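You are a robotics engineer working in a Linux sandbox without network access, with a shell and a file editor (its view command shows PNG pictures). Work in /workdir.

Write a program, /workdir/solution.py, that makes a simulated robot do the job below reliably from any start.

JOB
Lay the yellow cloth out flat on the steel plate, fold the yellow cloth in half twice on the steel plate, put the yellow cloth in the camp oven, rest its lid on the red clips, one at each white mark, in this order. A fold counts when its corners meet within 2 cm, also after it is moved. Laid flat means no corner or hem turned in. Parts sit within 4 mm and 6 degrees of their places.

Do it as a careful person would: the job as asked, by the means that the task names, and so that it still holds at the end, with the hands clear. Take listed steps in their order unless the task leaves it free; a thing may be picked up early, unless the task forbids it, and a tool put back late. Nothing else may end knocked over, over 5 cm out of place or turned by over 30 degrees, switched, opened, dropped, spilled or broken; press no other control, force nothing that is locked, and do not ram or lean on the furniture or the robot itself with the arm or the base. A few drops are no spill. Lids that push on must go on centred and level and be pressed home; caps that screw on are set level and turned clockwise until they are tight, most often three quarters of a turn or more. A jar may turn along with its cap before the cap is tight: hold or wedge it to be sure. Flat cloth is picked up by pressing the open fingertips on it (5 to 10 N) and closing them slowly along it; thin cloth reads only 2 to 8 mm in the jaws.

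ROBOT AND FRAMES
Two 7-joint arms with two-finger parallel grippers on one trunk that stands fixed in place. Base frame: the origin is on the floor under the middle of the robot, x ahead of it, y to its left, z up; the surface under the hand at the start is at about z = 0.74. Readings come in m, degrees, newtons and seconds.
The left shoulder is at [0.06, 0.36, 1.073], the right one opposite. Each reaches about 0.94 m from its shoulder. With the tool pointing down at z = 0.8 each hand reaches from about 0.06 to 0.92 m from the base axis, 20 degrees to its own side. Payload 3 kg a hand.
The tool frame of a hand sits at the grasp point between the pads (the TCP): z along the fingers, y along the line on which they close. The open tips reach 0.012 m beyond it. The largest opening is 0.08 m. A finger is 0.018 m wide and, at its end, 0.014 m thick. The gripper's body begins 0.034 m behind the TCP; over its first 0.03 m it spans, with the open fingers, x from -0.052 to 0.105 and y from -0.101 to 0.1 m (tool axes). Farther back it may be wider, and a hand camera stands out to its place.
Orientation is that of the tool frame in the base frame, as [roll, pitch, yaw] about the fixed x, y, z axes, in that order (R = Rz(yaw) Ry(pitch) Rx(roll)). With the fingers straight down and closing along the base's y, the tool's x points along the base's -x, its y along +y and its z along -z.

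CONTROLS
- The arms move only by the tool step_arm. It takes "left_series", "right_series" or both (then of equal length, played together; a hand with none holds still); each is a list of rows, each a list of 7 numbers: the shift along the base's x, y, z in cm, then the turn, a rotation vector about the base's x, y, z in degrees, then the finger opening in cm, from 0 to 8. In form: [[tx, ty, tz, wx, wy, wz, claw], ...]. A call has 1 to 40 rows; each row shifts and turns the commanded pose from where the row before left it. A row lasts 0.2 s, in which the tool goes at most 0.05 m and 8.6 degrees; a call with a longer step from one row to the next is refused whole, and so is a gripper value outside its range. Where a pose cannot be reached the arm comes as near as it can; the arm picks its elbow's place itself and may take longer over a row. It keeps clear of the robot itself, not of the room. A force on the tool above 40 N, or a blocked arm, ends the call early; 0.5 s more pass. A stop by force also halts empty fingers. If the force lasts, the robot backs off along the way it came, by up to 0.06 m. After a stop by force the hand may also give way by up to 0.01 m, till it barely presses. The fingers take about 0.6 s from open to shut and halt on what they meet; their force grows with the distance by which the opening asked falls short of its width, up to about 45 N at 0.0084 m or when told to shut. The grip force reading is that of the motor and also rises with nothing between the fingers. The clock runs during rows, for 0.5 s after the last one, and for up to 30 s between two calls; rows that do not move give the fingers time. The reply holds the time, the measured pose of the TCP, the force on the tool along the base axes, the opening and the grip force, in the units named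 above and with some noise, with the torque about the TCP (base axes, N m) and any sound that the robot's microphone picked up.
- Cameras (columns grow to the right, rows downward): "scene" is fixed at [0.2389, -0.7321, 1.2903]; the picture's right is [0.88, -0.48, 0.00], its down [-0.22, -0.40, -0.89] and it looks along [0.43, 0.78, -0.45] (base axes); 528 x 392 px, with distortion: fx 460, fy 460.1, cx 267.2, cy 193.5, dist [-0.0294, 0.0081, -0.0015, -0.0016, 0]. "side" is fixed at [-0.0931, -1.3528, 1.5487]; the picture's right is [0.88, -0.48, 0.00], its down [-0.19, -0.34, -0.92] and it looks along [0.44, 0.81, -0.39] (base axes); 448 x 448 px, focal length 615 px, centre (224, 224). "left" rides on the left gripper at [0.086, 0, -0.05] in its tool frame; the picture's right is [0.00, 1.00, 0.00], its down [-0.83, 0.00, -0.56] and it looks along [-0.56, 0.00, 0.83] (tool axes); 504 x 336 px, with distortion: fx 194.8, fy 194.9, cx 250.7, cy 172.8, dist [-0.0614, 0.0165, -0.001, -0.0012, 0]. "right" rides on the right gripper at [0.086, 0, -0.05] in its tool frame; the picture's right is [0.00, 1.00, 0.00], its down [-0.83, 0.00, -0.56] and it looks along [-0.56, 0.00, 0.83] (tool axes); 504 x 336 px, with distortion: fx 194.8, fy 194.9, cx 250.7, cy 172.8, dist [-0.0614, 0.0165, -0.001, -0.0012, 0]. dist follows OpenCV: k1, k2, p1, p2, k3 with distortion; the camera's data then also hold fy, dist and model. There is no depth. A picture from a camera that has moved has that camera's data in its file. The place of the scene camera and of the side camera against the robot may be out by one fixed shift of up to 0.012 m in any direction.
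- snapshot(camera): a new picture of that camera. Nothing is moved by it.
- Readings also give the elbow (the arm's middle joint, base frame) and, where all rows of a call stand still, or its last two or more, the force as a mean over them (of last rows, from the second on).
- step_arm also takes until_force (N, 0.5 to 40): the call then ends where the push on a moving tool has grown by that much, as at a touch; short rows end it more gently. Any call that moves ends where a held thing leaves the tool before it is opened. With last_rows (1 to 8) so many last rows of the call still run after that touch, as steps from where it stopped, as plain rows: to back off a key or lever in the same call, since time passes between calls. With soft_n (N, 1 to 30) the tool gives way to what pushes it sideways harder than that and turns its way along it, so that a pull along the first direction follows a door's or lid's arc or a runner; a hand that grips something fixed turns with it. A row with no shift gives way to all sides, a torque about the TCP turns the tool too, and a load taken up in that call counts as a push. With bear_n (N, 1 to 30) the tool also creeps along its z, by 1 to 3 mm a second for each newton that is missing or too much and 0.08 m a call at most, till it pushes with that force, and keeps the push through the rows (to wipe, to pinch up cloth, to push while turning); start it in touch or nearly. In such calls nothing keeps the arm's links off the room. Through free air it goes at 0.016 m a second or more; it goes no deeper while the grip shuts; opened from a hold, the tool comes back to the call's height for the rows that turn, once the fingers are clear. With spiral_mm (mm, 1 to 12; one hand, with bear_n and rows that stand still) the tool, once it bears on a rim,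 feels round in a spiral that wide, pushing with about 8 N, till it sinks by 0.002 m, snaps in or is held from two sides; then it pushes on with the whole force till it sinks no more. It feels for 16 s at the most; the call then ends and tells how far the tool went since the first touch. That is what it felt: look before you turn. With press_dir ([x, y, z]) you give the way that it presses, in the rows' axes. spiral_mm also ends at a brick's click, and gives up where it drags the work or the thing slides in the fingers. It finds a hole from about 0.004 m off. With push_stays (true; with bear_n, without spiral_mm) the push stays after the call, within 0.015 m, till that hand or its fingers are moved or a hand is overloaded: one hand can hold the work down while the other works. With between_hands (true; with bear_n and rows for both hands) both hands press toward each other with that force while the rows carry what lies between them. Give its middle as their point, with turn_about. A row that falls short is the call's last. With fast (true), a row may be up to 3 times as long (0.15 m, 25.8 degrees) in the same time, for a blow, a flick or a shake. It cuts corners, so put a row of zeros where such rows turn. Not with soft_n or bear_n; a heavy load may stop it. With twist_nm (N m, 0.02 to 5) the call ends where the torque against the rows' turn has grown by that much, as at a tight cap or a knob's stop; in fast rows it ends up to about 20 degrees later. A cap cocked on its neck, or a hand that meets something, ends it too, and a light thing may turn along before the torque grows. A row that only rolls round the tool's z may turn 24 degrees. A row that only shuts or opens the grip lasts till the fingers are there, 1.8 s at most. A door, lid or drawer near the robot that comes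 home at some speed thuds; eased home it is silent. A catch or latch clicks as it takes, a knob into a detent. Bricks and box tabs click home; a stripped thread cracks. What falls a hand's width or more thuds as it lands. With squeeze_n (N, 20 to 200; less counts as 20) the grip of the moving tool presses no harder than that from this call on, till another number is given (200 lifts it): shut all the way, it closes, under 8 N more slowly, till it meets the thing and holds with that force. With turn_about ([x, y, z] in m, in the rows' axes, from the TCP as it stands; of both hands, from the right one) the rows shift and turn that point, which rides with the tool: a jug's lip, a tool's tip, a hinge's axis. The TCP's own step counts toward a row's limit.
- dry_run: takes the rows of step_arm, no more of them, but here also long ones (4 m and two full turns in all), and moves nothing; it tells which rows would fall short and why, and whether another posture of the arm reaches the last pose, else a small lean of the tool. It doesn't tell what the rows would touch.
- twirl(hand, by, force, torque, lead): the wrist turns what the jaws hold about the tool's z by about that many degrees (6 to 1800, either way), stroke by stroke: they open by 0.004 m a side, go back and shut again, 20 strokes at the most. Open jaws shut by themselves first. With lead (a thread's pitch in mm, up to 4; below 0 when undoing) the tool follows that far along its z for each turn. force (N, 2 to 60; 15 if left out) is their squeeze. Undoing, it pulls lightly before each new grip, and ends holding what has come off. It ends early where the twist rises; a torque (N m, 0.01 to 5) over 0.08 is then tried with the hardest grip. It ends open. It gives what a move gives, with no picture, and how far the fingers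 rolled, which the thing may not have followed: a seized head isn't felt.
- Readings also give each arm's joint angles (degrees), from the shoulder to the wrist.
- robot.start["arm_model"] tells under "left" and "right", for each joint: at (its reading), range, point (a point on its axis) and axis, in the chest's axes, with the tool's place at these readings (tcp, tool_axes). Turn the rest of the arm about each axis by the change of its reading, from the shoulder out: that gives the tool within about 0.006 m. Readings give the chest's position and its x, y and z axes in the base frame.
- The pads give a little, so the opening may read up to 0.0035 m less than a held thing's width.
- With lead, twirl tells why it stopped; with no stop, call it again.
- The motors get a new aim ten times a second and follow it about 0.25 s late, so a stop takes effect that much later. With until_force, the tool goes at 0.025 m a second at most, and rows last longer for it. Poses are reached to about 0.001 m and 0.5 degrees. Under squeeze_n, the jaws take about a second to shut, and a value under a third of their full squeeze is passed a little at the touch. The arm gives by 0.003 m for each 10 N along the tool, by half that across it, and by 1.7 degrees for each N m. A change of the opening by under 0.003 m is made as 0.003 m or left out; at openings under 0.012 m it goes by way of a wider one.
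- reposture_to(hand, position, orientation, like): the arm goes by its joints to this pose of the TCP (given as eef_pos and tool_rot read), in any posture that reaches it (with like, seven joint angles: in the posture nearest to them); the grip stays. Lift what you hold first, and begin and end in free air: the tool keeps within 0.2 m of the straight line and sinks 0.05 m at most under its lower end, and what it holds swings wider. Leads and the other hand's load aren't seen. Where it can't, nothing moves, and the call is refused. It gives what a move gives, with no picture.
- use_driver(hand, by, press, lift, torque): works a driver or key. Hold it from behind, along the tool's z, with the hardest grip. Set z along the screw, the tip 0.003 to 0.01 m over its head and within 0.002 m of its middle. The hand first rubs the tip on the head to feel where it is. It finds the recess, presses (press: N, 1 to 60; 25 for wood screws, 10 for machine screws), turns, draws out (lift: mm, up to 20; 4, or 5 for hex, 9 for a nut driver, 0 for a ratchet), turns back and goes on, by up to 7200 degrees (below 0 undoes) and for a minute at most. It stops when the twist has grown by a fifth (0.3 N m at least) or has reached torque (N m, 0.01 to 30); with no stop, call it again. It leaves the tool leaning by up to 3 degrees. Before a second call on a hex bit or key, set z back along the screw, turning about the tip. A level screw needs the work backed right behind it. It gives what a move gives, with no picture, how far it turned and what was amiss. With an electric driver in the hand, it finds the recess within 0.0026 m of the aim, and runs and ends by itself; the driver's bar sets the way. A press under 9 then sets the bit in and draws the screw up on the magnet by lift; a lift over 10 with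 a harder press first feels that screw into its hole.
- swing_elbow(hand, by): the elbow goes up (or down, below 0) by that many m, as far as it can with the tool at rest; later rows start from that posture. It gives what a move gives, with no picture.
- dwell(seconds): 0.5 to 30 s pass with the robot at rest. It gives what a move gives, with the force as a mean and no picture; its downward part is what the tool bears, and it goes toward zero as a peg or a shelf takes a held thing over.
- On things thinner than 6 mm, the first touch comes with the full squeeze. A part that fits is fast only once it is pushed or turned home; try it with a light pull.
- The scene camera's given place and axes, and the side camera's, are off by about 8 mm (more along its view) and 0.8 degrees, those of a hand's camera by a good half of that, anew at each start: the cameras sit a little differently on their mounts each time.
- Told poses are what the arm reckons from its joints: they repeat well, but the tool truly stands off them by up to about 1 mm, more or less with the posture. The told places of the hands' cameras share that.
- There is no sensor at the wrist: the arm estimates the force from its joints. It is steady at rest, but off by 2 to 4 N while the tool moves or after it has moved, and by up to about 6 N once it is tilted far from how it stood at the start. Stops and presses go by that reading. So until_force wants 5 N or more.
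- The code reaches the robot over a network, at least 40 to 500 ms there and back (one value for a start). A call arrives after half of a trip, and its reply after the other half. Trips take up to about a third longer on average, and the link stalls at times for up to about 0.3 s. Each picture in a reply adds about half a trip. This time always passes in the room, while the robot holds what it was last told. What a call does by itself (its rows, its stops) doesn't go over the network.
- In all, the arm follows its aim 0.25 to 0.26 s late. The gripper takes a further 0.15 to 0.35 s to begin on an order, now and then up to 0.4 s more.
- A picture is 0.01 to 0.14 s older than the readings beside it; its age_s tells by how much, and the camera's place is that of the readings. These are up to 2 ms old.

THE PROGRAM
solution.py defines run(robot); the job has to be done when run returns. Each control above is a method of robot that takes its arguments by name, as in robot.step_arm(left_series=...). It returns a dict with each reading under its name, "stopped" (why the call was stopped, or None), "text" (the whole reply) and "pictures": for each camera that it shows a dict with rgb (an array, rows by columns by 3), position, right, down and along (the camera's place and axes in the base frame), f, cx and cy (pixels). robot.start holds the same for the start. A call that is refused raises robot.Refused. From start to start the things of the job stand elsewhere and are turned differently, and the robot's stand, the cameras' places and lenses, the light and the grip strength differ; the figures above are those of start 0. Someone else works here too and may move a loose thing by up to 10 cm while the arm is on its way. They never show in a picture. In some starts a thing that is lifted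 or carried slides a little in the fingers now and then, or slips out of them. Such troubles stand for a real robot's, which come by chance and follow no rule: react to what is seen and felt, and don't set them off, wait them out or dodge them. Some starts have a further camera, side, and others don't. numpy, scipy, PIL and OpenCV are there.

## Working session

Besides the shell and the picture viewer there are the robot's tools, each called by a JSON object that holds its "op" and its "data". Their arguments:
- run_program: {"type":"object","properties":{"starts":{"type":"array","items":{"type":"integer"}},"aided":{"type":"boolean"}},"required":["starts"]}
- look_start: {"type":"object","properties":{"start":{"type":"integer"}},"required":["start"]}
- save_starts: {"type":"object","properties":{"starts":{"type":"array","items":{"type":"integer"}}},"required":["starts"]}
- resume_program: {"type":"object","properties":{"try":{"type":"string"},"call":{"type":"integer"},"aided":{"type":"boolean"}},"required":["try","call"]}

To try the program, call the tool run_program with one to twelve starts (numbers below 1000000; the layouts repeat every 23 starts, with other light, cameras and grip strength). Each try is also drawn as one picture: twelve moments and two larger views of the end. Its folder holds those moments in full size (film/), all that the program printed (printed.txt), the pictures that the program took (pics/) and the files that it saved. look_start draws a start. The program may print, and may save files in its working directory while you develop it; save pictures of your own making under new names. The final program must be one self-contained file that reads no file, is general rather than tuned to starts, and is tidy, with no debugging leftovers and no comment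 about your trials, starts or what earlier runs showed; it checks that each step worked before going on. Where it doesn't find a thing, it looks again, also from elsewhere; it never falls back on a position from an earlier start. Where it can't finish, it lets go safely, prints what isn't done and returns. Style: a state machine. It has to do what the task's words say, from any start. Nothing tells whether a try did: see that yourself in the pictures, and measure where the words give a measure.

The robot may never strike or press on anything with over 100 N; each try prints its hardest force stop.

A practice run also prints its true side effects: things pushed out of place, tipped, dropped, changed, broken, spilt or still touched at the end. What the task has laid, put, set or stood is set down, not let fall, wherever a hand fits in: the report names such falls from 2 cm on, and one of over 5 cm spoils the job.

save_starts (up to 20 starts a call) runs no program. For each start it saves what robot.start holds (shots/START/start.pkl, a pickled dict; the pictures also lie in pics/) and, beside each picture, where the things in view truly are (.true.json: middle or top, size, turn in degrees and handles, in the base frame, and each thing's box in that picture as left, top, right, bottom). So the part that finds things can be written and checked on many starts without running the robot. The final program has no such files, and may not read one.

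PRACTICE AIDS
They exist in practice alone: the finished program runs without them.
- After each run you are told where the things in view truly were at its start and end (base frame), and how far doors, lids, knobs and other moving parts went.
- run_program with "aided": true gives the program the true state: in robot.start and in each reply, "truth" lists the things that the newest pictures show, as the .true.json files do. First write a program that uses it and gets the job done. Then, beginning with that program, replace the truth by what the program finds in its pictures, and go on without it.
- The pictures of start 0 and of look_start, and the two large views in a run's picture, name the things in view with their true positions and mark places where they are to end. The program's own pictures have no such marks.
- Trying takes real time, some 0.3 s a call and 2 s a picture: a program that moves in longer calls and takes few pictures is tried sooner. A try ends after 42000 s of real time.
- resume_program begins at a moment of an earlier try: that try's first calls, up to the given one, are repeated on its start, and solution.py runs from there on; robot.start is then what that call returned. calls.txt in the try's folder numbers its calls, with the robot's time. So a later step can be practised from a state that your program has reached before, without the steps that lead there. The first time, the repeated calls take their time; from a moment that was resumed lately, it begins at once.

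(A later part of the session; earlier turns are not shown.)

```bash
cd /workdir/dev; ls; ls src; wc -l src/*; cat mk.sh; cat src/10_base.py src/20_view.py
```

```text
base0.py
base1.py
cam0.py
errs.sh
exp1.py
exp10.py
exp11.py
exp12.py
exp13.py
exp14.py
exp15.py
exp16.py
exp17.py
exp18.py
exp19.py
exp2.py
exp20.py
exp21.py
exp22.py
exp23.py
exp3.py
exp4.py
exp5.py
exp6.py
exp7.py
exp8.py
exp9.py
hp.py
hq.py
ik.py
lib.py
m023.pkl
mk.sh
mont.py
moved.py
queue.txt
src
strip.py
t_cal.py
tail0.py
top.py
zoom.py
10_base.py
20_view.py
30_plate.py
40_cloth.py
50_oven.py
60_arms.py
70_laundry.py
75_fitter.py
80_job.py
   96 src/10_base.py
  119 src/20_view.py
   98 src/30_plate.py
  204 src/40_cloth.py
  165 src/50_oven.py
  148 src/60_arms.py
  223 src/70_laundry.py
  185 src/75_fitter.py
   30 src/80_job.py
 1268 total
#!/bin/bash
cd /workdir/dev; cat src/*.py "$@" > ../solution.py; python3 -m py_compile ../solution.py && rm -rf ../__pycache__
"""Store a camp oven: spread and fold the cloth, put it in the oven, set the clips, rest the lid on them.

The job is a state machine (class Job). Everything is found in the pictures of the two hand
cameras, which are first calibrated on the edges of the steel plate. Lengths are in metres,
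angles in degrees, finger openings in centimetres, all in the base frame.
"""
from dataclasses import dataclass

import cv2
import numpy as np
from scipy import ndimage
from scipy.optimize import least_squares
from scipy.spatial.transform import Rotation

HANDS = ('left', 'right')
SIDE = {'left': 1, 'right': -1}
SHOULDER = {hand: np.array([0.06, 0.36 * SIDE[hand]]) for hand in HANDS}
SURFACE_Z = 0.74                # rough height of the table, refined by the calibration
TIP = 0.012                     # fingertips beyond the TCP
UP = np.array([0.0, 0.0, 1.0])


class Trouble(Exception):
    """A step did not work out."""


class Slipped(Trouble):
    """A hand lost what it held."""


class Unreachable(Trouble):
    """An arm fell short of a pose."""


# ---------------------------------------------------------------- geometry

def unit(angle):
    return np.array([np.cos(np.radians(angle)), np.sin(np.radians(angle))])


def heading(v):
    return float(np.degrees(np.arctan2(v[1], v[0])))


def wrap(angle, period=360.0):
    return (angle + period / 2) % period - period / 2


def length(v):
    return float(np.linalg.norm(v))


def at(xy, z):
    """Points in the plane, given a height."""
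    xy = np.asarray(xy, float)[..., :2]
    return np.concatenate([xy, np.broadcast_to(np.asarray(z, float)[..., None], xy.shape[:-1] + (1,))], -1)


def ring(centre, radius, angles):
    """Points at these headings round a centre."""
    return centre + np.asarray(radius)[..., None] * np.moveaxis(unit(np.asarray(angles)), 0, -1)


def spin(axis, angle):
    return Rotation.from_rotvec(np.asarray(axis, float) * angle, degrees=True).as_matrix()


def tipped(toward, angle):
    """The turn that swings downward fingers toward a heading."""
    return spin(at(unit(toward - 90), 0), angle)


def tool(yaw=0.0, lean=0.0):
    """Fingers down with the camera on the side opposite to yaw; lean swings the fingers toward yaw."""
    return tipped(yaw, lean) @ spin(UP, yaw) @ np.diag([-1.0, 1.0, -1.0])


def fit_line(points):
    """Middle and direction of the line through points."""
    middle = points.mean(0)
    return middle, np.linalg.svd(points - middle, full_matrices=False)[2][0]


def crossing(a, u, b, v):
    """Where the lines a + s u and b + t v meet."""
    return a + u * np.linalg.solve(np.array([u, -v]).T, b - a)[0]


def disc(radius):
    return cv2.getStructuringElement(cv2.MORPH_ELLIPSE, (2 * radius + 1, 2 * radius + 1))


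def box_corners(x, y, z):
    return np.array([[a, b, c] for a in x for b in y for c in z])


# ---------------------------------------------------------------- pictures

GREEN, WARM, LIGHT = range(3)


class View:
    """A hand camera's picture, as log colours against those of the table top.

    The channels are GREEN (green over red and blue), WARM (red over blue) and LIGHT. Pixels
    that show the hand itself are NaN. Where little of the table shows, its colour is the one given.
    """

    def __init__(self, picture, tcp, axes, opening, mount, table=None):
        self.told_place = np.array(picture['position'], float)
        self.told_axes = np.array([picture['right'], picture['down'], picture['along']], float).T
        self.focal = np.array([picture['f'], picture.get('fy', picture['f'])], float)
        self.centre = np.array([picture['cx'], picture['cy']], float)
        self.dist = np.array(picture.get('dist', np.zeros(5)), float)
        self.remount(mount)
        r, g, b = np.moveaxis(np.log(picture['rgb'].astype(np.float32) + 4), 2, 0)
        self.colours = np.dstack([g - (r + b) / 2, r - b, (r + g + b) / 3])
        self.colours[self._hand_mask(tcp, axes, opening)] = np.nan
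        self.table = self._table_colour(table)
        self.colours -= self.table

    def remount(self, mount):
        """Correct the told camera pose by a shift and a turn in the camera's own axes."""
        self.place = self.told_place + self.told_axes @ mount[:3]
        self.axes = self.told_axes @ Rotation.from_rotvec(mount[3:], degrees=True).as_matrix()

    def _hand_mask(self, tcp, axes, opening):
        mask = np.zeros(self.colours.shape[:2], np.uint8)
        for side in (-1, 1):
            span = side * (opening / 2 + np.array([-0.004, 0.021]))
            finger = box_corners((-0.013, 0.013), span, (-0.036, TIP + 0.003))
            cv2.fillConvexPoly(mask, cv2.convexHull(self.project(tcp + finger @ axes.T).astype(np.int32)), 1)
        mask[int(self.project(tcp + axes @ [0.036, 0, -0.027])[1]):] = 1
        return mask > 0

    def _table_colour(self, last):
        smooth = cv2.blur(self.colours, (5, 5)).reshape(-1, 3)
        green = smooth[(smooth[:, GREEN] > 0.07) & (np.abs(smooth[:, WARM]) < 0.22) & (smooth[:, LIGHT] > 3.6)]
        if len(green) < 6000 and last is not None:
            return last
        if len(green) < 1500:
            raise Trouble('the table top is not in the picture')
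        rough = np.median(green, axis=0)
        return np.median(green[np.abs(green[:, WARM] - rough[WARM]) < 0.05], axis=0)

    def project(self, points):
        q = (np.asarray(points, float) - self.place) @ self.axes
        depth = np.maximum(q[..., 2], 1e-3)
        x, y = q[..., 0] / depth, q[..., 1] / depth
        r2 = np.minimum(x * x + y * y, 4.0)
        k1, k2, p1, p2, k3 = self.dist
        gain = 1 + r2 * (k1 + r2 * (k2 + r2 * k3))
        flat = np.stack([x * gain + 2 * p1 * x * y + p2 * (r2 + 2 * x * x),
                         y * gain + 2 * p2 * x * y + p1 * (r2 + 2 * y * y)], -1)
        return np.clip(flat * self.focal + self.centre, -3000, 3000)

    def rays(self, pixels):
        """Lines of sight in the camera's own axes."""
        flat = (np.asarray(pixels, float).reshape(-1, 1, 2) - self.centre) / self.focal
        stop = (cv2.TERM_CRITERIA_COUNT, 30, 0)
        return at(cv2.undistortPointsIter(flat, np.eye(3), self.dist, None, None, stop)[:, 0], 1.0)

    def drop(self, rays, z):
        """Where lines of sight meet the height z."""
        ways = rays @ self.axes.T
        return (self.place + ways * ((z - self.place[2]) / ways[:, 2])[:, None])[:, :2]

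    def sample(self, points):
        """The colours seen at points in space."""
        pixels = self.project(points).astype(np.float32)
        grid = pixels.reshape(-1, pixels.shape[-2], 2)
        seen = cv2.remap(self.colours, grid, None, cv2.INTER_LINEAR, borderValue=(np.nan,) * 3)
        return seen.reshape(pixels.shape[:-1] + (3,))


class Plan:
    """A view redrawn as a square map of one height; rows run along y, columns along x."""

    def __init__(self, view, centre, reach, z, step):
        self.step, self.z = step, z
        self.origin = np.asarray(centre, float)[:2] - reach
        ticks = np.arange(int(2 * reach / step) + 1)
        self.xy = self.points(np.dstack(np.meshgrid(ticks, ticks)))
        self.colours = view.sample(at(self.xy, z))

    def points(self, cells):
        return self.origin + self.step * np.asarray(cells, float)

    def read(self, layer, points):
        """The values of a layer of this map at points."""
        cells = (np.asarray(points) - self.origin) / self.step
        return ndimage.map_coordinates(layer.astype(np.float32), [cells[..., 1], cells[..., 0]], order=1)


def find_step(view, points, normals, z, reach, level):
    """Trace an edge: near each point, where level(colours) passes from below 0 to above 0 along the normal.

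    Returns the places found and which of the points they belong to.
    """
    offsets = np.arange(-reach - 0.004, reach + 0.0041, 0.0005)
    levels = level(view.sample(at(points[:, None] + normals[..., None, :] * offsets[:, None], z)))
    levels = np.clip(levels, -1, 1)
    span = 8
    sums = np.cumsum(np.nan_to_num(levels), 1) / span
    after, before = sums[:, 2 * span:] - sums[:, span:-span], sums[:, span:-span] - sums[:, :-2 * span]
    best = np.argmax(after - before, 1)
    rows = np.arange(len(points))
    window = levels[rows[:, None], best[:, None] + np.arange(1, 2 * span + 1)]
    good = (window[:, :3].mean(1) < -0.5) & (window[:, -3:].mean(1) > 0.5) & np.isfinite(window).all(1)
    low, high = window[:, :3].mean(1, keepdims=True), window[:, -3:].mean(1, keepdims=True)
    share = ((window - low) / np.maximum(high - low, 1e-3)).mean(1)
    shift = offsets[best] + 0.00025 + 0.008 * (1 - share)
    return (points + normals * shift[:, None])[good], good
```

```bash
cd /workdir/dev; cat src/30_plate.py src/40_cloth.py
```

```text
# ---------------------------------------------------------------- the plate and the cameras' mounts

def greenness(colours):
    """About 1 on the table top, about -1 on bare steel, NaN on anything coloured."""
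    level = 1 + colours[..., GREEN] / 0.052
    return np.where(np.abs(colours[..., WARM]) < 0.12, level, np.nan)


@dataclass
class Plate:
    """The steel plate; its own axes u and v run away from the robot and to the left."""
    centre: np.ndarray
    yaw: float
    half: np.ndarray
    z: float
    brink: float                # u of the table's near edge

    def point(self, u, v):
        return self.centre + u * unit(self.yaw) + v * unit(self.yaw + 90)

    def local(self, xy):
        return (np.asarray(xy)[..., :2] - self.centre) @ np.array([unit(self.yaw), unit(self.yaw + 90)]).T

    def sides(self):
        """Outward normal, distance from the middle and half length of each side."""
        return [(unit(self.yaw + 90 * k), self.half[k % 2], self.half[1 - k % 2]) for k in range(4)]


def find_plate(views):
    """The grey rectangle in the green top, from the straight colour steps in all the views."""
    middle, step, bins = np.array([0.75, 0.0]), 0.004, 400
    places, slopes = [], []
    for view in views:
        plan = Plan(view, middle, 0.55, SURFACE_Z, step)
        level = cv2.GaussianBlur(np.clip(greenness(plan.colours), -1, 1), (3, 3), 0)
        slope = np.nan_to_num(np.dstack(np.gradient(level)[::-1]))
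        steep = np.linalg.norm(slope, axis=2) > 0.25
        places.append(plan.xy[steep] - middle)
        slopes.append(slope[steep])
    places, slopes = np.vstack(places), np.vstack(slopes)
    ticks = (np.arange(bins) - bins / 2 + 0.5) * step
    widths = ticks[None, :] - ticks[:, None]

    def profile(angle):
        rise = slopes @ unit(angle)
        square = np.abs(rise) > 0.95 * np.linalg.norm(slopes, axis=1)
        cells = (places @ unit(angle) / step + bins / 2).astype(int)
        return ndimage.gaussian_filter1d(np.bincount(cells[square], rise[square], bins), 1.0)

    def span(angle):
        rise = profile(angle)
        score = np.sqrt(np.outer(np.maximum(-rise, 0), np.maximum(rise, 0))) * ((widths > 0.29) & (widths < 0.5))
        low, high = np.unravel_index(np.argmax(score), score.shape)
        return score[low, high], ticks[low], ticks[high]

    yaw = max(np.arange(-30.0, 30.1), key=lambda a: span(a)[0] + span(a + 90)[0])
    (deep, near, far), (wide, right, left) = span(yaw), span(yaw + 90)
    if min(deep, wide) < 8:
        raise Trouble('the steel plate is not in sight')
    brink = ticks[np.argmax(profile(yaw) * (ticks < near))]
    centre = middle + unit(yaw) * (near + far) / 2 + unit(yaw + 90) * (right + left) / 2
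    return Plate(centre, yaw, np.array([far - near, left - right]) / 2, SURFACE_Z, brink - (near + far) / 2)


def calibrate(views, plate):
    """Fit both cameras' mounts and the plate so that all views agree on the plate's edges."""
    def unpack(x):
        mounts = {'left': x[0:6], 'right': x[6:12]}
        for hand in HANDS:
            for view in views[hand]:
                view.remount(mounts[hand])
        return mounts, Plate(x[12:14], x[14], x[15:17], x[17], plate.brink)

    def misfit(x):
        sides = unpack(x)[1].sides()
        parts = [x[:12] / np.tile([0.005] * 3 + [0.5] * 3, 2), [(x[17] - SURFACE_Z) / 0.004]]
        for view, k, rays in traces:
            gaps = (view.drop(rays, x[17]) - x[12:14]) @ sides[k][0] - sides[k][1]
            parts.append(gaps / 0.002)
        return np.concatenate(parts)

    x = np.r_[np.zeros(12), plate.centre, plate.yaw, plate.half, plate.z]
    for reach in (0.02, 0.004):
        guess, traces = unpack(x)[1], []
        for view in views['left'] + views['right']:
            for k, (normal, distance, half) in enumerate(guess.sides()):
                along = np.linspace(-0.92, 0.92, 30)[:, None] * half * np.array([-normal[1], normal[0]])
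                found, _ = find_step(view, guess.centre + normal * distance + along, normal, guess.z, reach, greenness)
                if len(found) >= 5:
                    traces.append((view, k, view.rays(view.project(at(found, guess.z)))))
        if len(traces) < 12:
            raise Trouble('too few edges of the steel plate are in sight')
        x = least_squares(misfit, x, loss='soft_l1', f_scale=0.5, x_scale='jac').x
    if np.median(np.abs(misfit(x)[13:])) > 0.5:
        raise Trouble('the views of the steel plate disagree')
    return unpack(x)


# ---------------------------------------------------------------- the cloth

CLOTH = 0.273                   # side of the square cloth
CHECK = CLOTH / 10              # period of its gingham
GRIP_DEPTH = 0.026              # how far inside a hem the TCP is set down for a pinch
BLUR = 0.003                    # how far the outline seen lies outside the true one
CLOSEST = 0.086                 # least spacing of the two hands


@dataclass
class Hem:
    """A straight piece of hem that lies open; the cloth is on the left of the way from start to end."""
    start: np.ndarray
    end: np.ndarray
    shade: int                  # 1 where the outermost stripe is yellow, -1 where it is white
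    leg_at_start: float = 0.0   # length of the hem that it meets in a corner, if any
    leg_at_end: float = 0.0

    @property
    def span(self):
        return length(self.end - self.start)

    @property
    def along(self):
        return (self.end - self.start) / self.span

    @property
    def inward(self):
        return np.array([-self.along[1], self.along[0]])


@dataclass
class Grips:
    """Two pinch points on one hem, the left one first when the hem faces the robot."""
    points: list
    margins: np.ndarray         # from each to the end of what is seen of the hem
    corners: np.ndarray         # whether that end is a corner of the cloth
    worth: float                # their spacing, less what had to be given up in safe distance

    @property
    def yaw(self):
        return heading(self.points[0] - self.points[1]) - 90

    @property
    def spacing(self):
        return length(self.points[0] - self.points[1])

    @property
    def middle(self):
        return (self.points[0] + self.points[1]) / 2

    def overhang(self, spacing):
        """How far the middle of the whole hem lies to the left of the middle between the hands."""
        hidden = CLOTH - spacing - self.margins.sum()
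        return (self.margins[0] - self.margins[1] + hidden * (int(self.corners[1]) - int(self.corners[0]))) / 2


@dataclass
class Box:
    """The rectangle that the outline follows; sides and corners count from the far one, leftward."""
    centre: np.ndarray
    yaw: float
    size: np.ndarray            # along yaw and across it
    side_gaps: np.ndarray       # how far the outline strays from each side
    corner_gaps: np.ndarray     # how far it keeps from each corner

    def fits(self, long, short, play):
        """Whether the outline is a clean rectangle with these sides."""
        return max(np.abs(np.sort(self.size) - (short, long)).max(), self.side_gaps.max(), self.corner_gaps.max()) < play

    def corner(self, k):
        signs = np.array([(1, 1), (-1, 1), (-1, -1), (1, -1)][k])
        return self.centre + (signs * self.size / 2) @ np.array([unit(self.yaw), unit(self.yaw + 90)])


class Cloth:
    """The cloth as one view shows it: its outline and the hems along that outline."""

    def __init__(self, view, centre, reach, plate, z=None):
        self.plan = Plan(view, centre, reach, (z or plate.z) + 0.001, 0.001)
        colours = cv2.GaussianBlur(self.plan.colours, (0, 0), 0.8)
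        self.warm = np.nan_to_num(colours[..., WARM])
        not_red = colours[..., GREEN] > -0.3
        yellow = cv2.morphologyEx(np.uint8((self.warm > 0.78) & not_red), cv2.MORPH_OPEN, disc(1))
        on_table = plate.local(self.plan.xy)[..., 0] > plate.brink + 0.007
        mask = np.uint8((self.warm > 0.1) & not_red & on_table) & cv2.dilate(yellow, disc(25))
        mask = cv2.morphologyEx(cv2.morphologyEx(mask, cv2.MORPH_OPEN, disc(2)), cv2.MORPH_CLOSE, disc(10))
        labels, _ = ndimage.label(mask)
        counts = np.bincount(labels[yellow > 0], minlength=2)[1:]
        if counts.max() < 600:
            raise Trouble('the cloth is not in sight')
        self.mask = ndimage.binary_fill_holes(labels == 1 + np.argmax(counts))
        blind = np.pad(np.isnan(colours[..., WARM]), 1, constant_values=True)
        self.whole = not (cv2.dilate(np.uint8(blind), disc(3))[1:-1, 1:-1] & self.mask).any()
        self.area = self.mask.sum() * self.plan.step ** 2
        self.centre = self.plan.xy[self.mask].mean(0)
        contour = max(cv2.findContours(np.uint8(self.mask), cv2.RETR_EXTERNAL, cv2.CHAIN_APPROX_NONE)[0], key=len)
        self.outline = self.plan.points(contour[::1 if cv2.contourArea(contour, oriented=True) > 0 else -1, 0])

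    def box(self):
        (x, y), size, yaw = cv2.minAreaRect(np.float32(1000 * self.outline))
        size = np.array(size[::1 if abs(wrap(yaw, 180)) <= 45 else -1]) / 1000
        centre, yaw = np.array([x, y]) / 1000, wrap(yaw, 90)
        for _ in range(3):
            offsets, slopes, gaps = [], [], []
            for k in range(4):
                out, along = ((self.outline - centre) @ unit(yaw + 90 * (k + j)) for j in (0, 1))
                side = (out > 0) & (np.abs(along) < size[1 - k % 2] / 2 - 0.022)
                if side.sum() < 10:
                    return Box(centre, yaw, size, np.ones(4), np.ones(4))
                out, along = out[side], along[side]
                offsets.append(np.percentile(out, 65))
                gaps.append(np.abs(out - offsets[-1]).max())
                slopes.append((np.polyfit(along, out, 1)[0], np.ptp(along) ** 2 / (np.std(out) + 0.001)))
            offsets, slopes = np.array(offsets), np.array(slopes)
            centre = centre + (offsets[:2] - offsets[2:]) / 2 @ np.array([unit(yaw), unit(yaw + 90)])
            size = offsets[:2] + offsets[2:]
            yaw -= np.degrees(np.average(slopes[:, 0], weights=slopes[:, 1]))
        box = Box(centre, yaw, size - 2 * BLUR, np.array(gaps), None)
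        box.corner_gaps = np.array([0 if self.covers(box.corner(k)) else np.linalg.norm(self.outline - box.corner(k), axis=1).min()
                                    for k in range(4)])
        return box

    def _straight_stretches(self):
        """Evenly spaced points along each nearly straight stretch of the outline, and the way inward from it."""
        smooth = np.float32(1000 * ndimage.gaussian_filter1d(self.outline, 2.5, axis=0, mode='wrap'))
        bends = sorted(np.argmin(np.abs(smooth - p).sum(1)) for p in cv2.approxPolyDP(smooth, 3.5, True))
        for first, last in zip(bends, bends[1:] + [bends[0] + len(smooth)]):
            points = np.take(self.outline, np.arange(first, last + 1), axis=0, mode='wrap')
            if length(points[-1] - points[0]) > 0.02:
                middle, along = fit_line(points)
                along *= np.sign(along @ (points[-1] - points[0]))
                inward = np.array([-along[1], along[0]])
                ticks = np.arange((points[0] - middle) @ along, (points[-1] - middle) @ along, 0.001)
                bow = np.polyfit((points - middle) @ along, (points - middle) @ inward, 2 if len(ticks) > 80 else 1)
                yield middle + ticks[:, None] * along + np.polyval(bow, ticks)[:, None] * inward, inward

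    def hems(self, checks=2):
        """Hems, in order round the outline: behind them so many checks run parallel, beginning with a whole stripe."""
        depths = 0.004 + np.arange(27 * checks) * CHECK / 27
        pieces = []
        for line, inward in self._straight_stretches():
            warm = self.plan.read(self.warm, line[:, None] + depths[:, None] * inward)
            waves = (warm * np.exp(-2j * np.pi * (depths / CHECK - 0.25))).reshape(-1, checks, 27).mean(2)
            waves = ndimage.uniform_filter1d(waves, 27, axis=0, mode='reflect')
            runs = []
            for shade, blur in ((1, 0.0026), (-1, 0.0013)):
                depth = blur - np.angle(shade * waves * np.exp(2j * np.pi * blur / CHECK)) * CHECK / (2 * np.pi)
                good = ((np.abs(depth - blur) < 0.0033) & (np.abs(waves) > 0.06)).all(1)
                for run, in ndimage.find_objects(ndimage.label(good)[0]):
                    if run.stop - run.start >= 18:
                        ends = line[[run.start, run.stop - 1]] + depth[run, 0].mean() * inward
                        runs.append((run.start, Hem(ends[0], ends[1], shade)))
            pieces += [hem for _, hem in sorted(runs, key=lambda run: run[0])]
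        return join_hems(pieces)

    def covers(self, point):
        return self.plan.read(self.mask, np.array([point]))[0] > 0.5

    def hem_grips(self):
        """For each hem, pleated or not, that is open far enough: where two hands can pinch one layer of it."""
        hems = self.hems()
        for k, first in enumerate(hems):
            last = None
            for hem in hems[k:] + hems[:k]:
                if last and not (hem.shade == last.shade and length(hem.start - last.end) < 0.07
                                 and abs(wrap(heading(hem.along) - heading(first.along))) < 30):
                    break
                last = hem
                span, legs = length(last.end - first.start), np.array([first.leg_at_start, last.leg_at_end])
                corners = (legs > 0.06) & ((legs == legs.max()) | (span > CLOTH - 0.02))
                ends = ((first.start, first.along, first.inward), (last.end, -last.along, last.inward))
                wanted, least = np.array([(0.04, 0.033) if corner else
                                          (0.016, 0.012) if self.covers(end - 0.025 * along + 0.012 * inward) else
                                          (0.032, 0.025) for corner, (end, along, inward) in zip(corners, ends)]).T
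                share = max(0.0, (CLOSEST + wanted.sum() - span) / (wanted - least).sum())
                if share <= 1:
                    margins = wanted + share * (least - wanted)
                    points = [end + m * along + GRIP_DEPTH * inward for m, (end, along, inward) in zip(margins, ends)]
                    yield Grips(points, margins, corners, span - wanted.sum())


def join_hems(hems):
    """Join pieces that are in line with each other, and mark the corners where two hems meet."""
    def meeting(a, b):
        return length(b.start - a.end), wrap(heading(b.along) - heading(a.along))

    k = 0
    while len(hems) > 1 and k < len(hems):
        a, b = hems[k - 1], hems[k]
        gap, turn = meeting(a, b)
        if gap < 0.035 and abs(turn) < 16 and a.shade == b.shade and abs((b.start - a.end) @ a.inward) < 0.007:
            a.end = b.end
            del hems[k]
        else:
            k += 1
    for a, b in zip(hems, hems[1:] + hems[:1]):
        gap, turn = meeting(a, b)
        if gap < 0.045 and abs(turn - 90) < 18:
            a.end = b.start = crossing(a.start, a.along, b.start, b.along)
            a.leg_at_end, b.leg_at_start = b.span, a.span
    return [hem for hem in hems if hem.span > 0.025]
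```

```bash
cd /workdir/dev; cat src/60_arms.py src/70_laundry.py
```

```text
# ---------------------------------------------------------------- the arms

@dataclass
class Pose:
    """Where a hand is to go; whatever is None stays as it is."""
    place: object = None
    axes: object = None
    opening: float = None


def attitude(hand, axes):
    """The tool's tilt (a level rotation vector) and its yaw, the latter within the range of that wrist."""
    normal = np.cross(-UP, axes[:, 2])
    tilt = normal / max(length(normal), 1e-9) * np.degrees(np.arctan2(length(normal), -axes[2, 2]))
    middle = -63.0 * SIDE[hand]
    return np.r_[tilt[:2], middle + wrap(heading(-spin(tilt, -1) @ axes[:, 0]) - middle)]


class Arms:
    """The two arms: their last readings, their moves and their cameras."""

    def __init__(self, robot):
        self.robot, self.state = robot, robot.start
        self.opening = {hand: min(8.0, round(100 * self.width(hand), 1)) for hand in HANDS}
        self.mounts = {hand: np.zeros(6) for hand in HANDS}
        self.table = dict.fromkeys(HANDS)

    def tcp(self, hand):
        return np.array(self.state[hand + '_eef_pos'])

    def axes(self, hand):
        return Rotation.from_euler('xyz', self.state[hand + '_tool_rot'], degrees=True).as_matrix()

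    def width(self, hand):
        return self.state[hand + '_grip_width']

    def force(self, hand):
        return np.array(self.state[hand + '_force'])

    def look(self, hand):
        picture = self.robot.snapshot(camera=hand)['pictures'][hand]
        view = View(picture, self.tcp(hand), self.axes(hand), self.width(hand), self.mounts[hand], self.table[hand])
        self.table[hand] = view.table
        return view

    def rows(self, ways, step, turn):
        """Rows for straight moves through ways, each of which gives some hands a Pose."""
        hands = [hand for hand in HANDS if any(hand in way for way in ways)]
        now = {h: np.r_[self.tcp(h), attitude(h, self.axes(h)), self.opening[h]] for h in hands}
        tracks = {h: [now[h]] for h in hands}
        for way in ways:
            goal = {h: now[h].copy() for h in hands}
            for h, pose in way.items():
                if pose.place is not None:
                    goal[h][:3] = pose.place
                if pose.axes is not None:
                    goal[h][3:6] = attitude(h, pose.axes)
                if pose.opening is not None:
                    goal[h][6] = pose.opening
            gaps = [goal[h] - now[h] for h in hands]
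            count = int(max(max(length(g[:3]) / step, (length(g[3:5]) + abs(g[5])) / turn) for g in gaps)) + 1
            for h in hands:
                tracks[h] += list(np.linspace(now[h], goal[h], count + 1)[1:])
            now = goal
        series = {}
        for h in hands:
            track = np.array(tracks[h])
            turns = (Rotation.from_rotvec(at(track[:, 3:5], 0), degrees=True)
                     * Rotation.from_rotvec(track[:, 5:6] * UP, degrees=True))
            series[h] = np.c_[100 * np.diff(track[:, :3], axis=0),
                              (turns[1:] * turns[:-1].inv()).as_rotvec(degrees=True), track[1:, 6]].tolist()
        return series

    def play(self, series, **options):
        """Run rows. Returns whether a touch ended them; any other stop is trouble."""
        for first in range(0, max(map(len, series.values())), 40):
            part = {hand: rows[first:first + 40] for hand, rows in series.items()}
            self.state = self.robot.step_arm(**{hand + '_series': rows for hand, rows in part.items()}, **options)
            self.opening.update({hand: rows[-1][6] for hand, rows in part.items()})
            stopped = self.state['stopped']
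            if stopped and 'left the tool' in stopped:
                raise Slipped('a hand lost its hold')
            if stopped and 'until_force' in options:
                return True
            if stopped:
                raise Trouble('a move was stopped: ' + stopped)
            if 'out of reach' in self.state['text']:
                raise Unreachable('a pose is out of reach')
        return False

    def move(self, *ways, step=0.045, turn=8.0, **options):
        return self.play(self.rows(ways, step, turn), **options)

    def travel(self, way):
        """Go through free air to poses; on the way each arm turns, high up, into a plain posture with its elbow out."""
        def station(hand, place):
            arm = place[:2] - SHOULDER[hand]
            return at(SHOULDER[hand] + unit(heading(arm)) * np.clip(length(arm), 0.56, 0.7), max(place[2], SURFACE_Z + 0.24))

        self.rise(way, SURFACE_Z + 0.13)
        self.move({hand: Pose(None if self.cramped(hand) else station(hand, self.tcp(hand)), None, pose.opening)
                   for hand, pose in way.items()})
        for hand, pose in way.items():
            self.reposture(hand, station(hand, pose.place), pose.axes)
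        self.move(way)

    def cramped(self, hand):
        """Whether a hand points outward close to its shoulder, where a straight move upward may flip the wrist."""
        arm = self.tcp(hand)[:2] - SHOULDER[hand]
        return length(arm) < 0.63 and self.axes(hand)[:2, 2] @ unit(heading(arm)) > 0.35

    def reposture(self, hand, place, axes):
        inward = -SIDE[hand] * heading(place[:2] - SHOULDER[hand])
        roll = inward + SIDE[hand] * attitude(hand, axes)[2]
        out = float(np.interp(roll, (-205, -185, 85, 100), (55, 15, 15, 0)))
        for like in ({'like': [inward - out, 20, out, 110, 0, 50, float(np.clip(roll, -200, 112))]}, {}):
            try:
                self.state = self.robot.reposture_to(
                    hand=hand, position=place.tolist(),
                    orientation=Rotation.from_matrix(axes).as_euler('xyz', degrees=True).tolist(), **like)
                return
            except self.robot.Refused:
                log('REFUSED', self.state[hand + '_joint angles'])
                continue
        self.move({hand: Pose(place, axes)})

    def arrive(self, *ways, within=0.002, **options):
        """Move, then take out what is left of the distance to the last way."""
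        self.move(*ways, {hand: Pose() for hand in ways[-1]}, **options)
        for _ in range(3):
            gaps = {hand: pose.place - self.tcp(hand) for hand, pose in ways[-1].items()}
            if all(length(gap) < within for gap in gaps.values()):
                return
            self.move({hand: Pose(self.tcp(hand) + gap * (1 if length(gap) > 0.003 else 0.6), ways[-1][hand].axes)
                       for hand, gap in gaps.items()})

    def work(self, hands, openings, shift=(0, 0, 0), **options):
        """Rows that run through finger openings, all with the same shift of the hands."""
        rows = [[*(100 * np.asarray(shift, float)), 0, 0, 0, opening] for opening in openings]
        return self.play({hand: rows for hand in hands}, **options)

    def rise(self, hands, z):
        """Lift hands straight up to at least a height."""
        low = {hand: Pose(at(self.tcp(hand), z)) for hand in hands if self.tcp(hand)[2] < z - 0.005}
        if low:
            self.move(low)


# ---------------------------------------------------------------- handling the cloth

NARROW = 0.15                   # closer together than this, both hands turn their cameras outward


class Laundry:
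    """What the hands do to the cloth. Places are given in the plate's axes u and v."""

    def __init__(self, arms, plate):
        self.arms, self.plate = arms, plate
        self.outward = False    # whether the right hand's camera points away from the left hand

    def spot(self, u, v, height):
        return at(self.plate.point(u, v), self.plate.z + height)

    def aside(self, hand, axes=None):
        return Pose(self.spot(-0.2, 0.03 + 0.27 * SIDE[hand], 0.25), axes)

    def pair(self, middle, spacing, yaw=0.0, pitch=0.0, roll=0.0, opening=None):
        """Both hands side by side across the heading yaw, their fingers closing along it; roll lowers the left one."""
        swing = tipped(yaw, pitch) @ tipped(yaw - 90, roll)
        across = swing @ at(unit(yaw + 90), 0) * spacing / 2
        lean = np.interp(spacing, *(((0.13, 0.15), (20, 10)) if self.outward else ((0.15, 0.18), (15, 10))))
        right = tool(yaw + 90, lean) if self.outward else tool(yaw - 90, -lean)
        return {'left': Pose(middle + across, swing @ tool(yaw - 90, lean), opening),
                'right': Pose(middle - across, swing @ right, opening)}

    def see(self, around=None):
        """Look down on the cloth, by default on the plate."""
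        around = self.plate.point(-0.02, 0.04) if around is None else around
        self.arms.rise(HANDS, self.plate.z + 0.1)
        self.arms.move({'right': self.aside('right'), 'left': Pose(at(self.arms.tcp('left'), self.plate.z + 0.14))})
        self.arms.travel({'left': Pose(at(around - [0.125, 0], self.plate.z + 0.275), tool(-179, -34), 8)})
        self.arms.move({'left': Pose()}, {'left': Pose()})
        return Cloth(self.arms.look('left'), around, 0.28, self.plate)

    def approach(self, hand, pose):
        """Bring one hand to just over a pose, with the other one out of its way."""
        other = HANDS[hand == 'left']
        self.arms.move({other: self.aside(other)})
        self.arms.travel({hand: Pose(at(pose.place, self.plate.z + 0.14), pose.axes, pose.opening)})
        self.arms.arrive({hand: Pose(at(pose.place, self.plate.z + 0.045), pose.axes)})

    def approach_pair(self, middle, spacing, yaw, opening):
        """Bring both hands to just over a pair of points; sharp angles are taken only low down, where the arms clear each other."""
        def way(height, spacing, yaw):
            return self.pair(at(middle, self.plate.z + height), spacing, yaw, opening=opening)

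        mild = max(yaw, -45)
        start = way(0.22, spacing, mild)
        for hand, pose in start.items():
            pose.place = self.spot(-0.12, 0.02 + 0.17 * SIDE[hand], 0.22)
        self.arms.travel(start)
        self.arms.move(way(0.15, spacing + 0.04, mild), way(0.13, spacing, mild), way(0.11, spacing, yaw))
        self.arms.arrive(way(0.045, spacing, yaw))

    def press(self, hands, force):
        high = {hand: Pose(at(self.arms.tcp(hand), self.plate.z + 0.018)) for hand in hands if self.arms.tcp(hand)[2] > self.plate.z + 0.02}
        if high:
            self.arms.move(high, step=0.02)
        self.arms.work(hands, [self.arms.opening[hands[0]]] * 4, bear_n=force)

    def pinch(self, hands, drift=None, force=7):
        """Press open fingers on the cloth and close them; with drift, the finger on that side stays where it is."""
        arms, shift = self.arms, (0, 0, 0) if drift is None else at(drift * 0.0025, 0)
        self.press(hands, force)
        for _ in range(4):
            widest = 100 * max(arms.width(hand) for hand in hands)
            try:
                arms.work(hands, [*np.arange(widest - 0.5, 0.2, -0.5), 0], shift, bear_n=force)
                break
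            except Slipped:
                continue
        arms.work(hands, [0] * 2, bear_n=force)
        self.check_hold(hands)

    def check_hold(self, hands):
        if any(self.arms.width(hand) < 0.0008 for hand in hands):
            raise Slipped('the cloth is not in the fingers')

    def let_go(self, hands, shift):
        self.arms.work(hands, [1, 2, 3, 4, 5, 5], shift)

    def slide(self, grip, goal, turn, yaw=-15):
        """Press the left hand's open fingers on the cloth at grip, carry that point to goal and turn it."""
        self.approach('left', Pose(grip, tool(yaw - turn / 2), 8))
        self.press(('left',), 6)
        self.arms.move({'left': Pose(at(goal, self.arms.tcp('left')[2]), tool(yaw + turn / 2))}, step=0.008, turn=4, bear_n=6)

    def hang_by_one(self, place, inward, lane):
        """Pick the cloth up at one point and draw it onto the plate over the table's edge."""
        arms, edge = self.arms, self.plate.brink
        yaw = -63 + wrap(heading(inward) + 90 + 63, 180)
        side = np.sign(unit(yaw - 90) @ inward)
        axes = tool(self.plate.yaw - 90 * side)
        self.approach('left', Pose(place, tool(yaw), 4))
        self.pinch(('left',), inward)
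        v = self.plate.local(place)[1]
        arms.move({'left': Pose(at(arms.tcp('left'), self.plate.z + 0.16))},
                  {'left': Pose(self.spot(edge + 0.05, 0.85 * v, 0.34))},
                  {'left': Pose(self.spot(edge - 0.08, (v + lane) / 2, 0.34), axes)},
                  {'left': Pose(self.spot(edge - 0.08, lane, 0.26))}, step=0.04)
        self.check_hold(('left',))
        arms.move(*[{'left': Pose(self.spot(edge + u, lane, height))} for u, height in ((-0.05, 0.16), (0.05, 0.1), (0.23, 0.05))],
                  {'left': Pose(self.spot(edge + 0.31, lane, 0.035), tipped(self.plate.yaw, 15) @ axes)}, step=0.035)
        self.let_go(('left',), (0, 0, 0.003))

    def can_take(self, grips):
        """Whether both hands get at these grips while staying over the plate."""
        yaw = wrap(grips.yaw - self.plate.yaw)
        outward = grips.spacing < NARROW or yaw < -8
        u, v = self.plate.local(grips.points[1] + (0.12 if outward else 0.04) * unit(grips.yaw - 90))
        room = v > (-0.17 if u < -0.13 else -0.125) and self.plate.local(grips.points[1])[0] < -0.03
        on_table = min(self.plate.local(point)[0] for point in grips.points) > self.plate.brink + 0.035
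        return room and on_table and -65 < yaw < (5 if outward else 25)

    def take_hem(self, grips):
        """Pinch a hem with both hands, lift it and pull it taut; returns the hands' spacing."""
        arms = self.arms
        self.outward = grips.spacing < NARROW or wrap(grips.yaw - self.plate.yaw) < -8
        self.approach_pair(grips.middle, grips.spacing, grips.yaw, 4)
        self.pinch(HANDS, unit(grips.yaw))
        middle = (arms.tcp('left') + arms.tcp('right')) / 2
        spacing = grips.spacing + 0.002
        high = self.spot(-0.14, 0.04, 0.22)
        arms.move(self.pair(at(middle, self.plate.z + 0.08), spacing, grips.yaw), self.pair(high, spacing, self.plate.yaw), step=0.03)
        widest = CLOTH - np.maximum(grips.margins, 0.035).sum()
        if widest > spacing + 0.005:
            arms.move(self.pair(high, widest, self.plate.yaw), step=0.002, until_force=5)
            spacing = length(arms.tcp('left') - arms.tcp('right')) - 0.003
        self.check_hold(HANDS)
        return spacing

    def lane(self, overhang, spacing):
        """The v along which to carry a hem, so that the cloth lands on the plate and the right hand has room."""
        return max(0.02 - overhang, spacing / 2 - (0.005 if self.outward else 0.09))

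    def draw_over_edge(self, spacing, overhang):
        """Hang the cloth beyond the table's edge and draw it onto the plate; its far hem comes to lie nearest."""
        def way(u, height, pitch=0, roll=0, yaw=0):
            return self.pair(self.spot(self.plate.brink + u, v, height), spacing, self.plate.yaw + yaw, pitch, roll)

        v, roll = self.lane(overhang, spacing), np.clip(VAR['roll'] * overhang, -15, 15)
        self.arms.move(way(0.05, 0.28, 0, roll), way(-0.05, 0.29, 0, roll), way(-0.06, 0.18, 0, roll), step=0.04)
        self.check_hold(HANDS)
        self.arms.move(way(0.01, 0.13, 0, roll), way(0.14, 0.08, 5, roll / 2), way(0.21, 0.05, 15, 0, -4),
                       way(0.25, 0.034, 25, 0, -8), step=0.03)
        self.let_go(HANDS, (0, 0, 0.002))

    def lay_out(self, spacing, overhang):
        """Lift the cloth by its hem over the far side of the plate and lay it down toward the robot."""
        def way(u, height, pitch=0):
            return self.pair(self.spot(u, v, height), spacing, self.plate.yaw, pitch)

        arms, v = self.arms, self.lane(overhang, spacing)
        arms.move(way(-0.04, 0.25, 15), way(0.04, 0.275, 35), way(0.085, 0.27, 45), step=0.04)
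        arms.move(way(0.1, 0.26, 50), step=0.007)
        arms.work(HANDS, [0] * 3)
        self.check_hold(HANDS)
        arms.move(way(0.095, 0.245, 50), way(0.035, 0.21, 35), step=0.02)
        arms.move(way(-0.045, 0.13, 15), way(-0.115, 0.06), way(-0.142, 0.04), way(-0.145, 0.019), step=0.03)
        arms.work(HANDS, [0] * 2, bear_n=3)
        arms.work(HANDS, np.arange(0.7, 4.8, 0.5), at(-0.0027 * unit(self.plate.yaw), 0), bear_n=3)

    def take_ridge(self, middle, spacing, across, layers):
        """Pinch two points of the line that halves the cloth; returns how far below that line the fingertips hold it.

        A pinch takes only the top layer, except at a crease. So where there are two layers, the right hand
        just starts a buckle; the left one lifts the crease, and the right one takes the rising ridge by its faces.
        """
        arms = self.arms
        self.outward = spacing < NARROW
        self.approach_pair(middle, spacing, across, VAR['op'] if layers > 1 else 3.5)
        if layers == 1:
            self.pinch(HANDS)
            return 0.017
        self.press(HANDS, 7)
        low = arms.tcp('right') + 0.006 * UP
        if VAR['seed']: arms.work(HANDS, np.arange(VAR['op'] - 0.4, VAR['op'] - VAR['seed'] - 0.01, -0.4), bear_n=7)
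        arms.work(HANDS, [arms.opening['left']] * 2, bear_n=7)
        arms.move({'right': Pose(low)})
        self.pinch(('left',))
        PIC(self, 1)
        back = -at(unit(across + 90), 0)
        top = arms.tcp('left') + VAR['lift'] * UP + VAR['sag'] * back
        station = at(top + VAR['dr'] * back, self.plate.z + 0.014 + VAR['h'])
        arms.move({'right': Pose(at(low, station[2]), opening=8)})
        arms.move({'left': Pose(top)}, step=0.008)
        arms.arrive({'right': Pose(station)})
        PIC(self)
        arms.work(('right',), [7, 6, 5, 4, 3, 2, 1, 0, 0])
        PIC(self)
        VAR['w'] = [round(1000 * arms.width(h), 1) for h in HANDS]
        VAR['sp'] = length(top - station) - 0.003
        return VAR['op'] / 200

    def fold(self, middle, across, spacing, layers, goal, yaw):
        """Lift the cloth by the line that halves it, so that its halves hang side by side.

        Then draw them onto the plate over the table's edge, toward the heading yaw, till they lie round goal.
        """
        def way(ahead, height, pitch=0):
            return self.pair(at(goal + ahead * unit(yaw), self.plate.z + height), spacing, yaw, pitch)

        arms = self.arms
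        loop = self.take_ridge(middle, spacing, across, layers)
        if layers > 1: spacing = VAR['sp']
        arms.move(self.pair(at(middle, self.plate.z + 0.11), spacing, across),
                  self.pair(at(middle, self.plate.z + 0.145), spacing, max(across, -65)), step=0.02)
        edge = (self.plate.brink - self.plate.local(goal)[0]) / np.cos(np.radians(yaw - self.plate.yaw))
        arms.move(way(0, 0.17), way(edge - 0.055, 0.165), way(edge - 0.055, 0.06), step=0.025)
        self.check_hold(HANDS)
        crease = CLOTH / 4 - loop
        PIC(self, 1)
        arms.move(way(edge + 0.03, 0.05), way(crease - 0.022, 0.04, 5), way(crease, 0.026, 5), step=0.02)
        PIC(self, 1)
        arms.work(HANDS, [1, 2, 3, 3])
        PIC(self, 1)
        arms.move(way(CLOTH / 4 + 0.027, 0.028, 15), step=0.012)


def PIC(*a): pass
VAR = dict(roll=200, op=3.5, lift=0.02)
```

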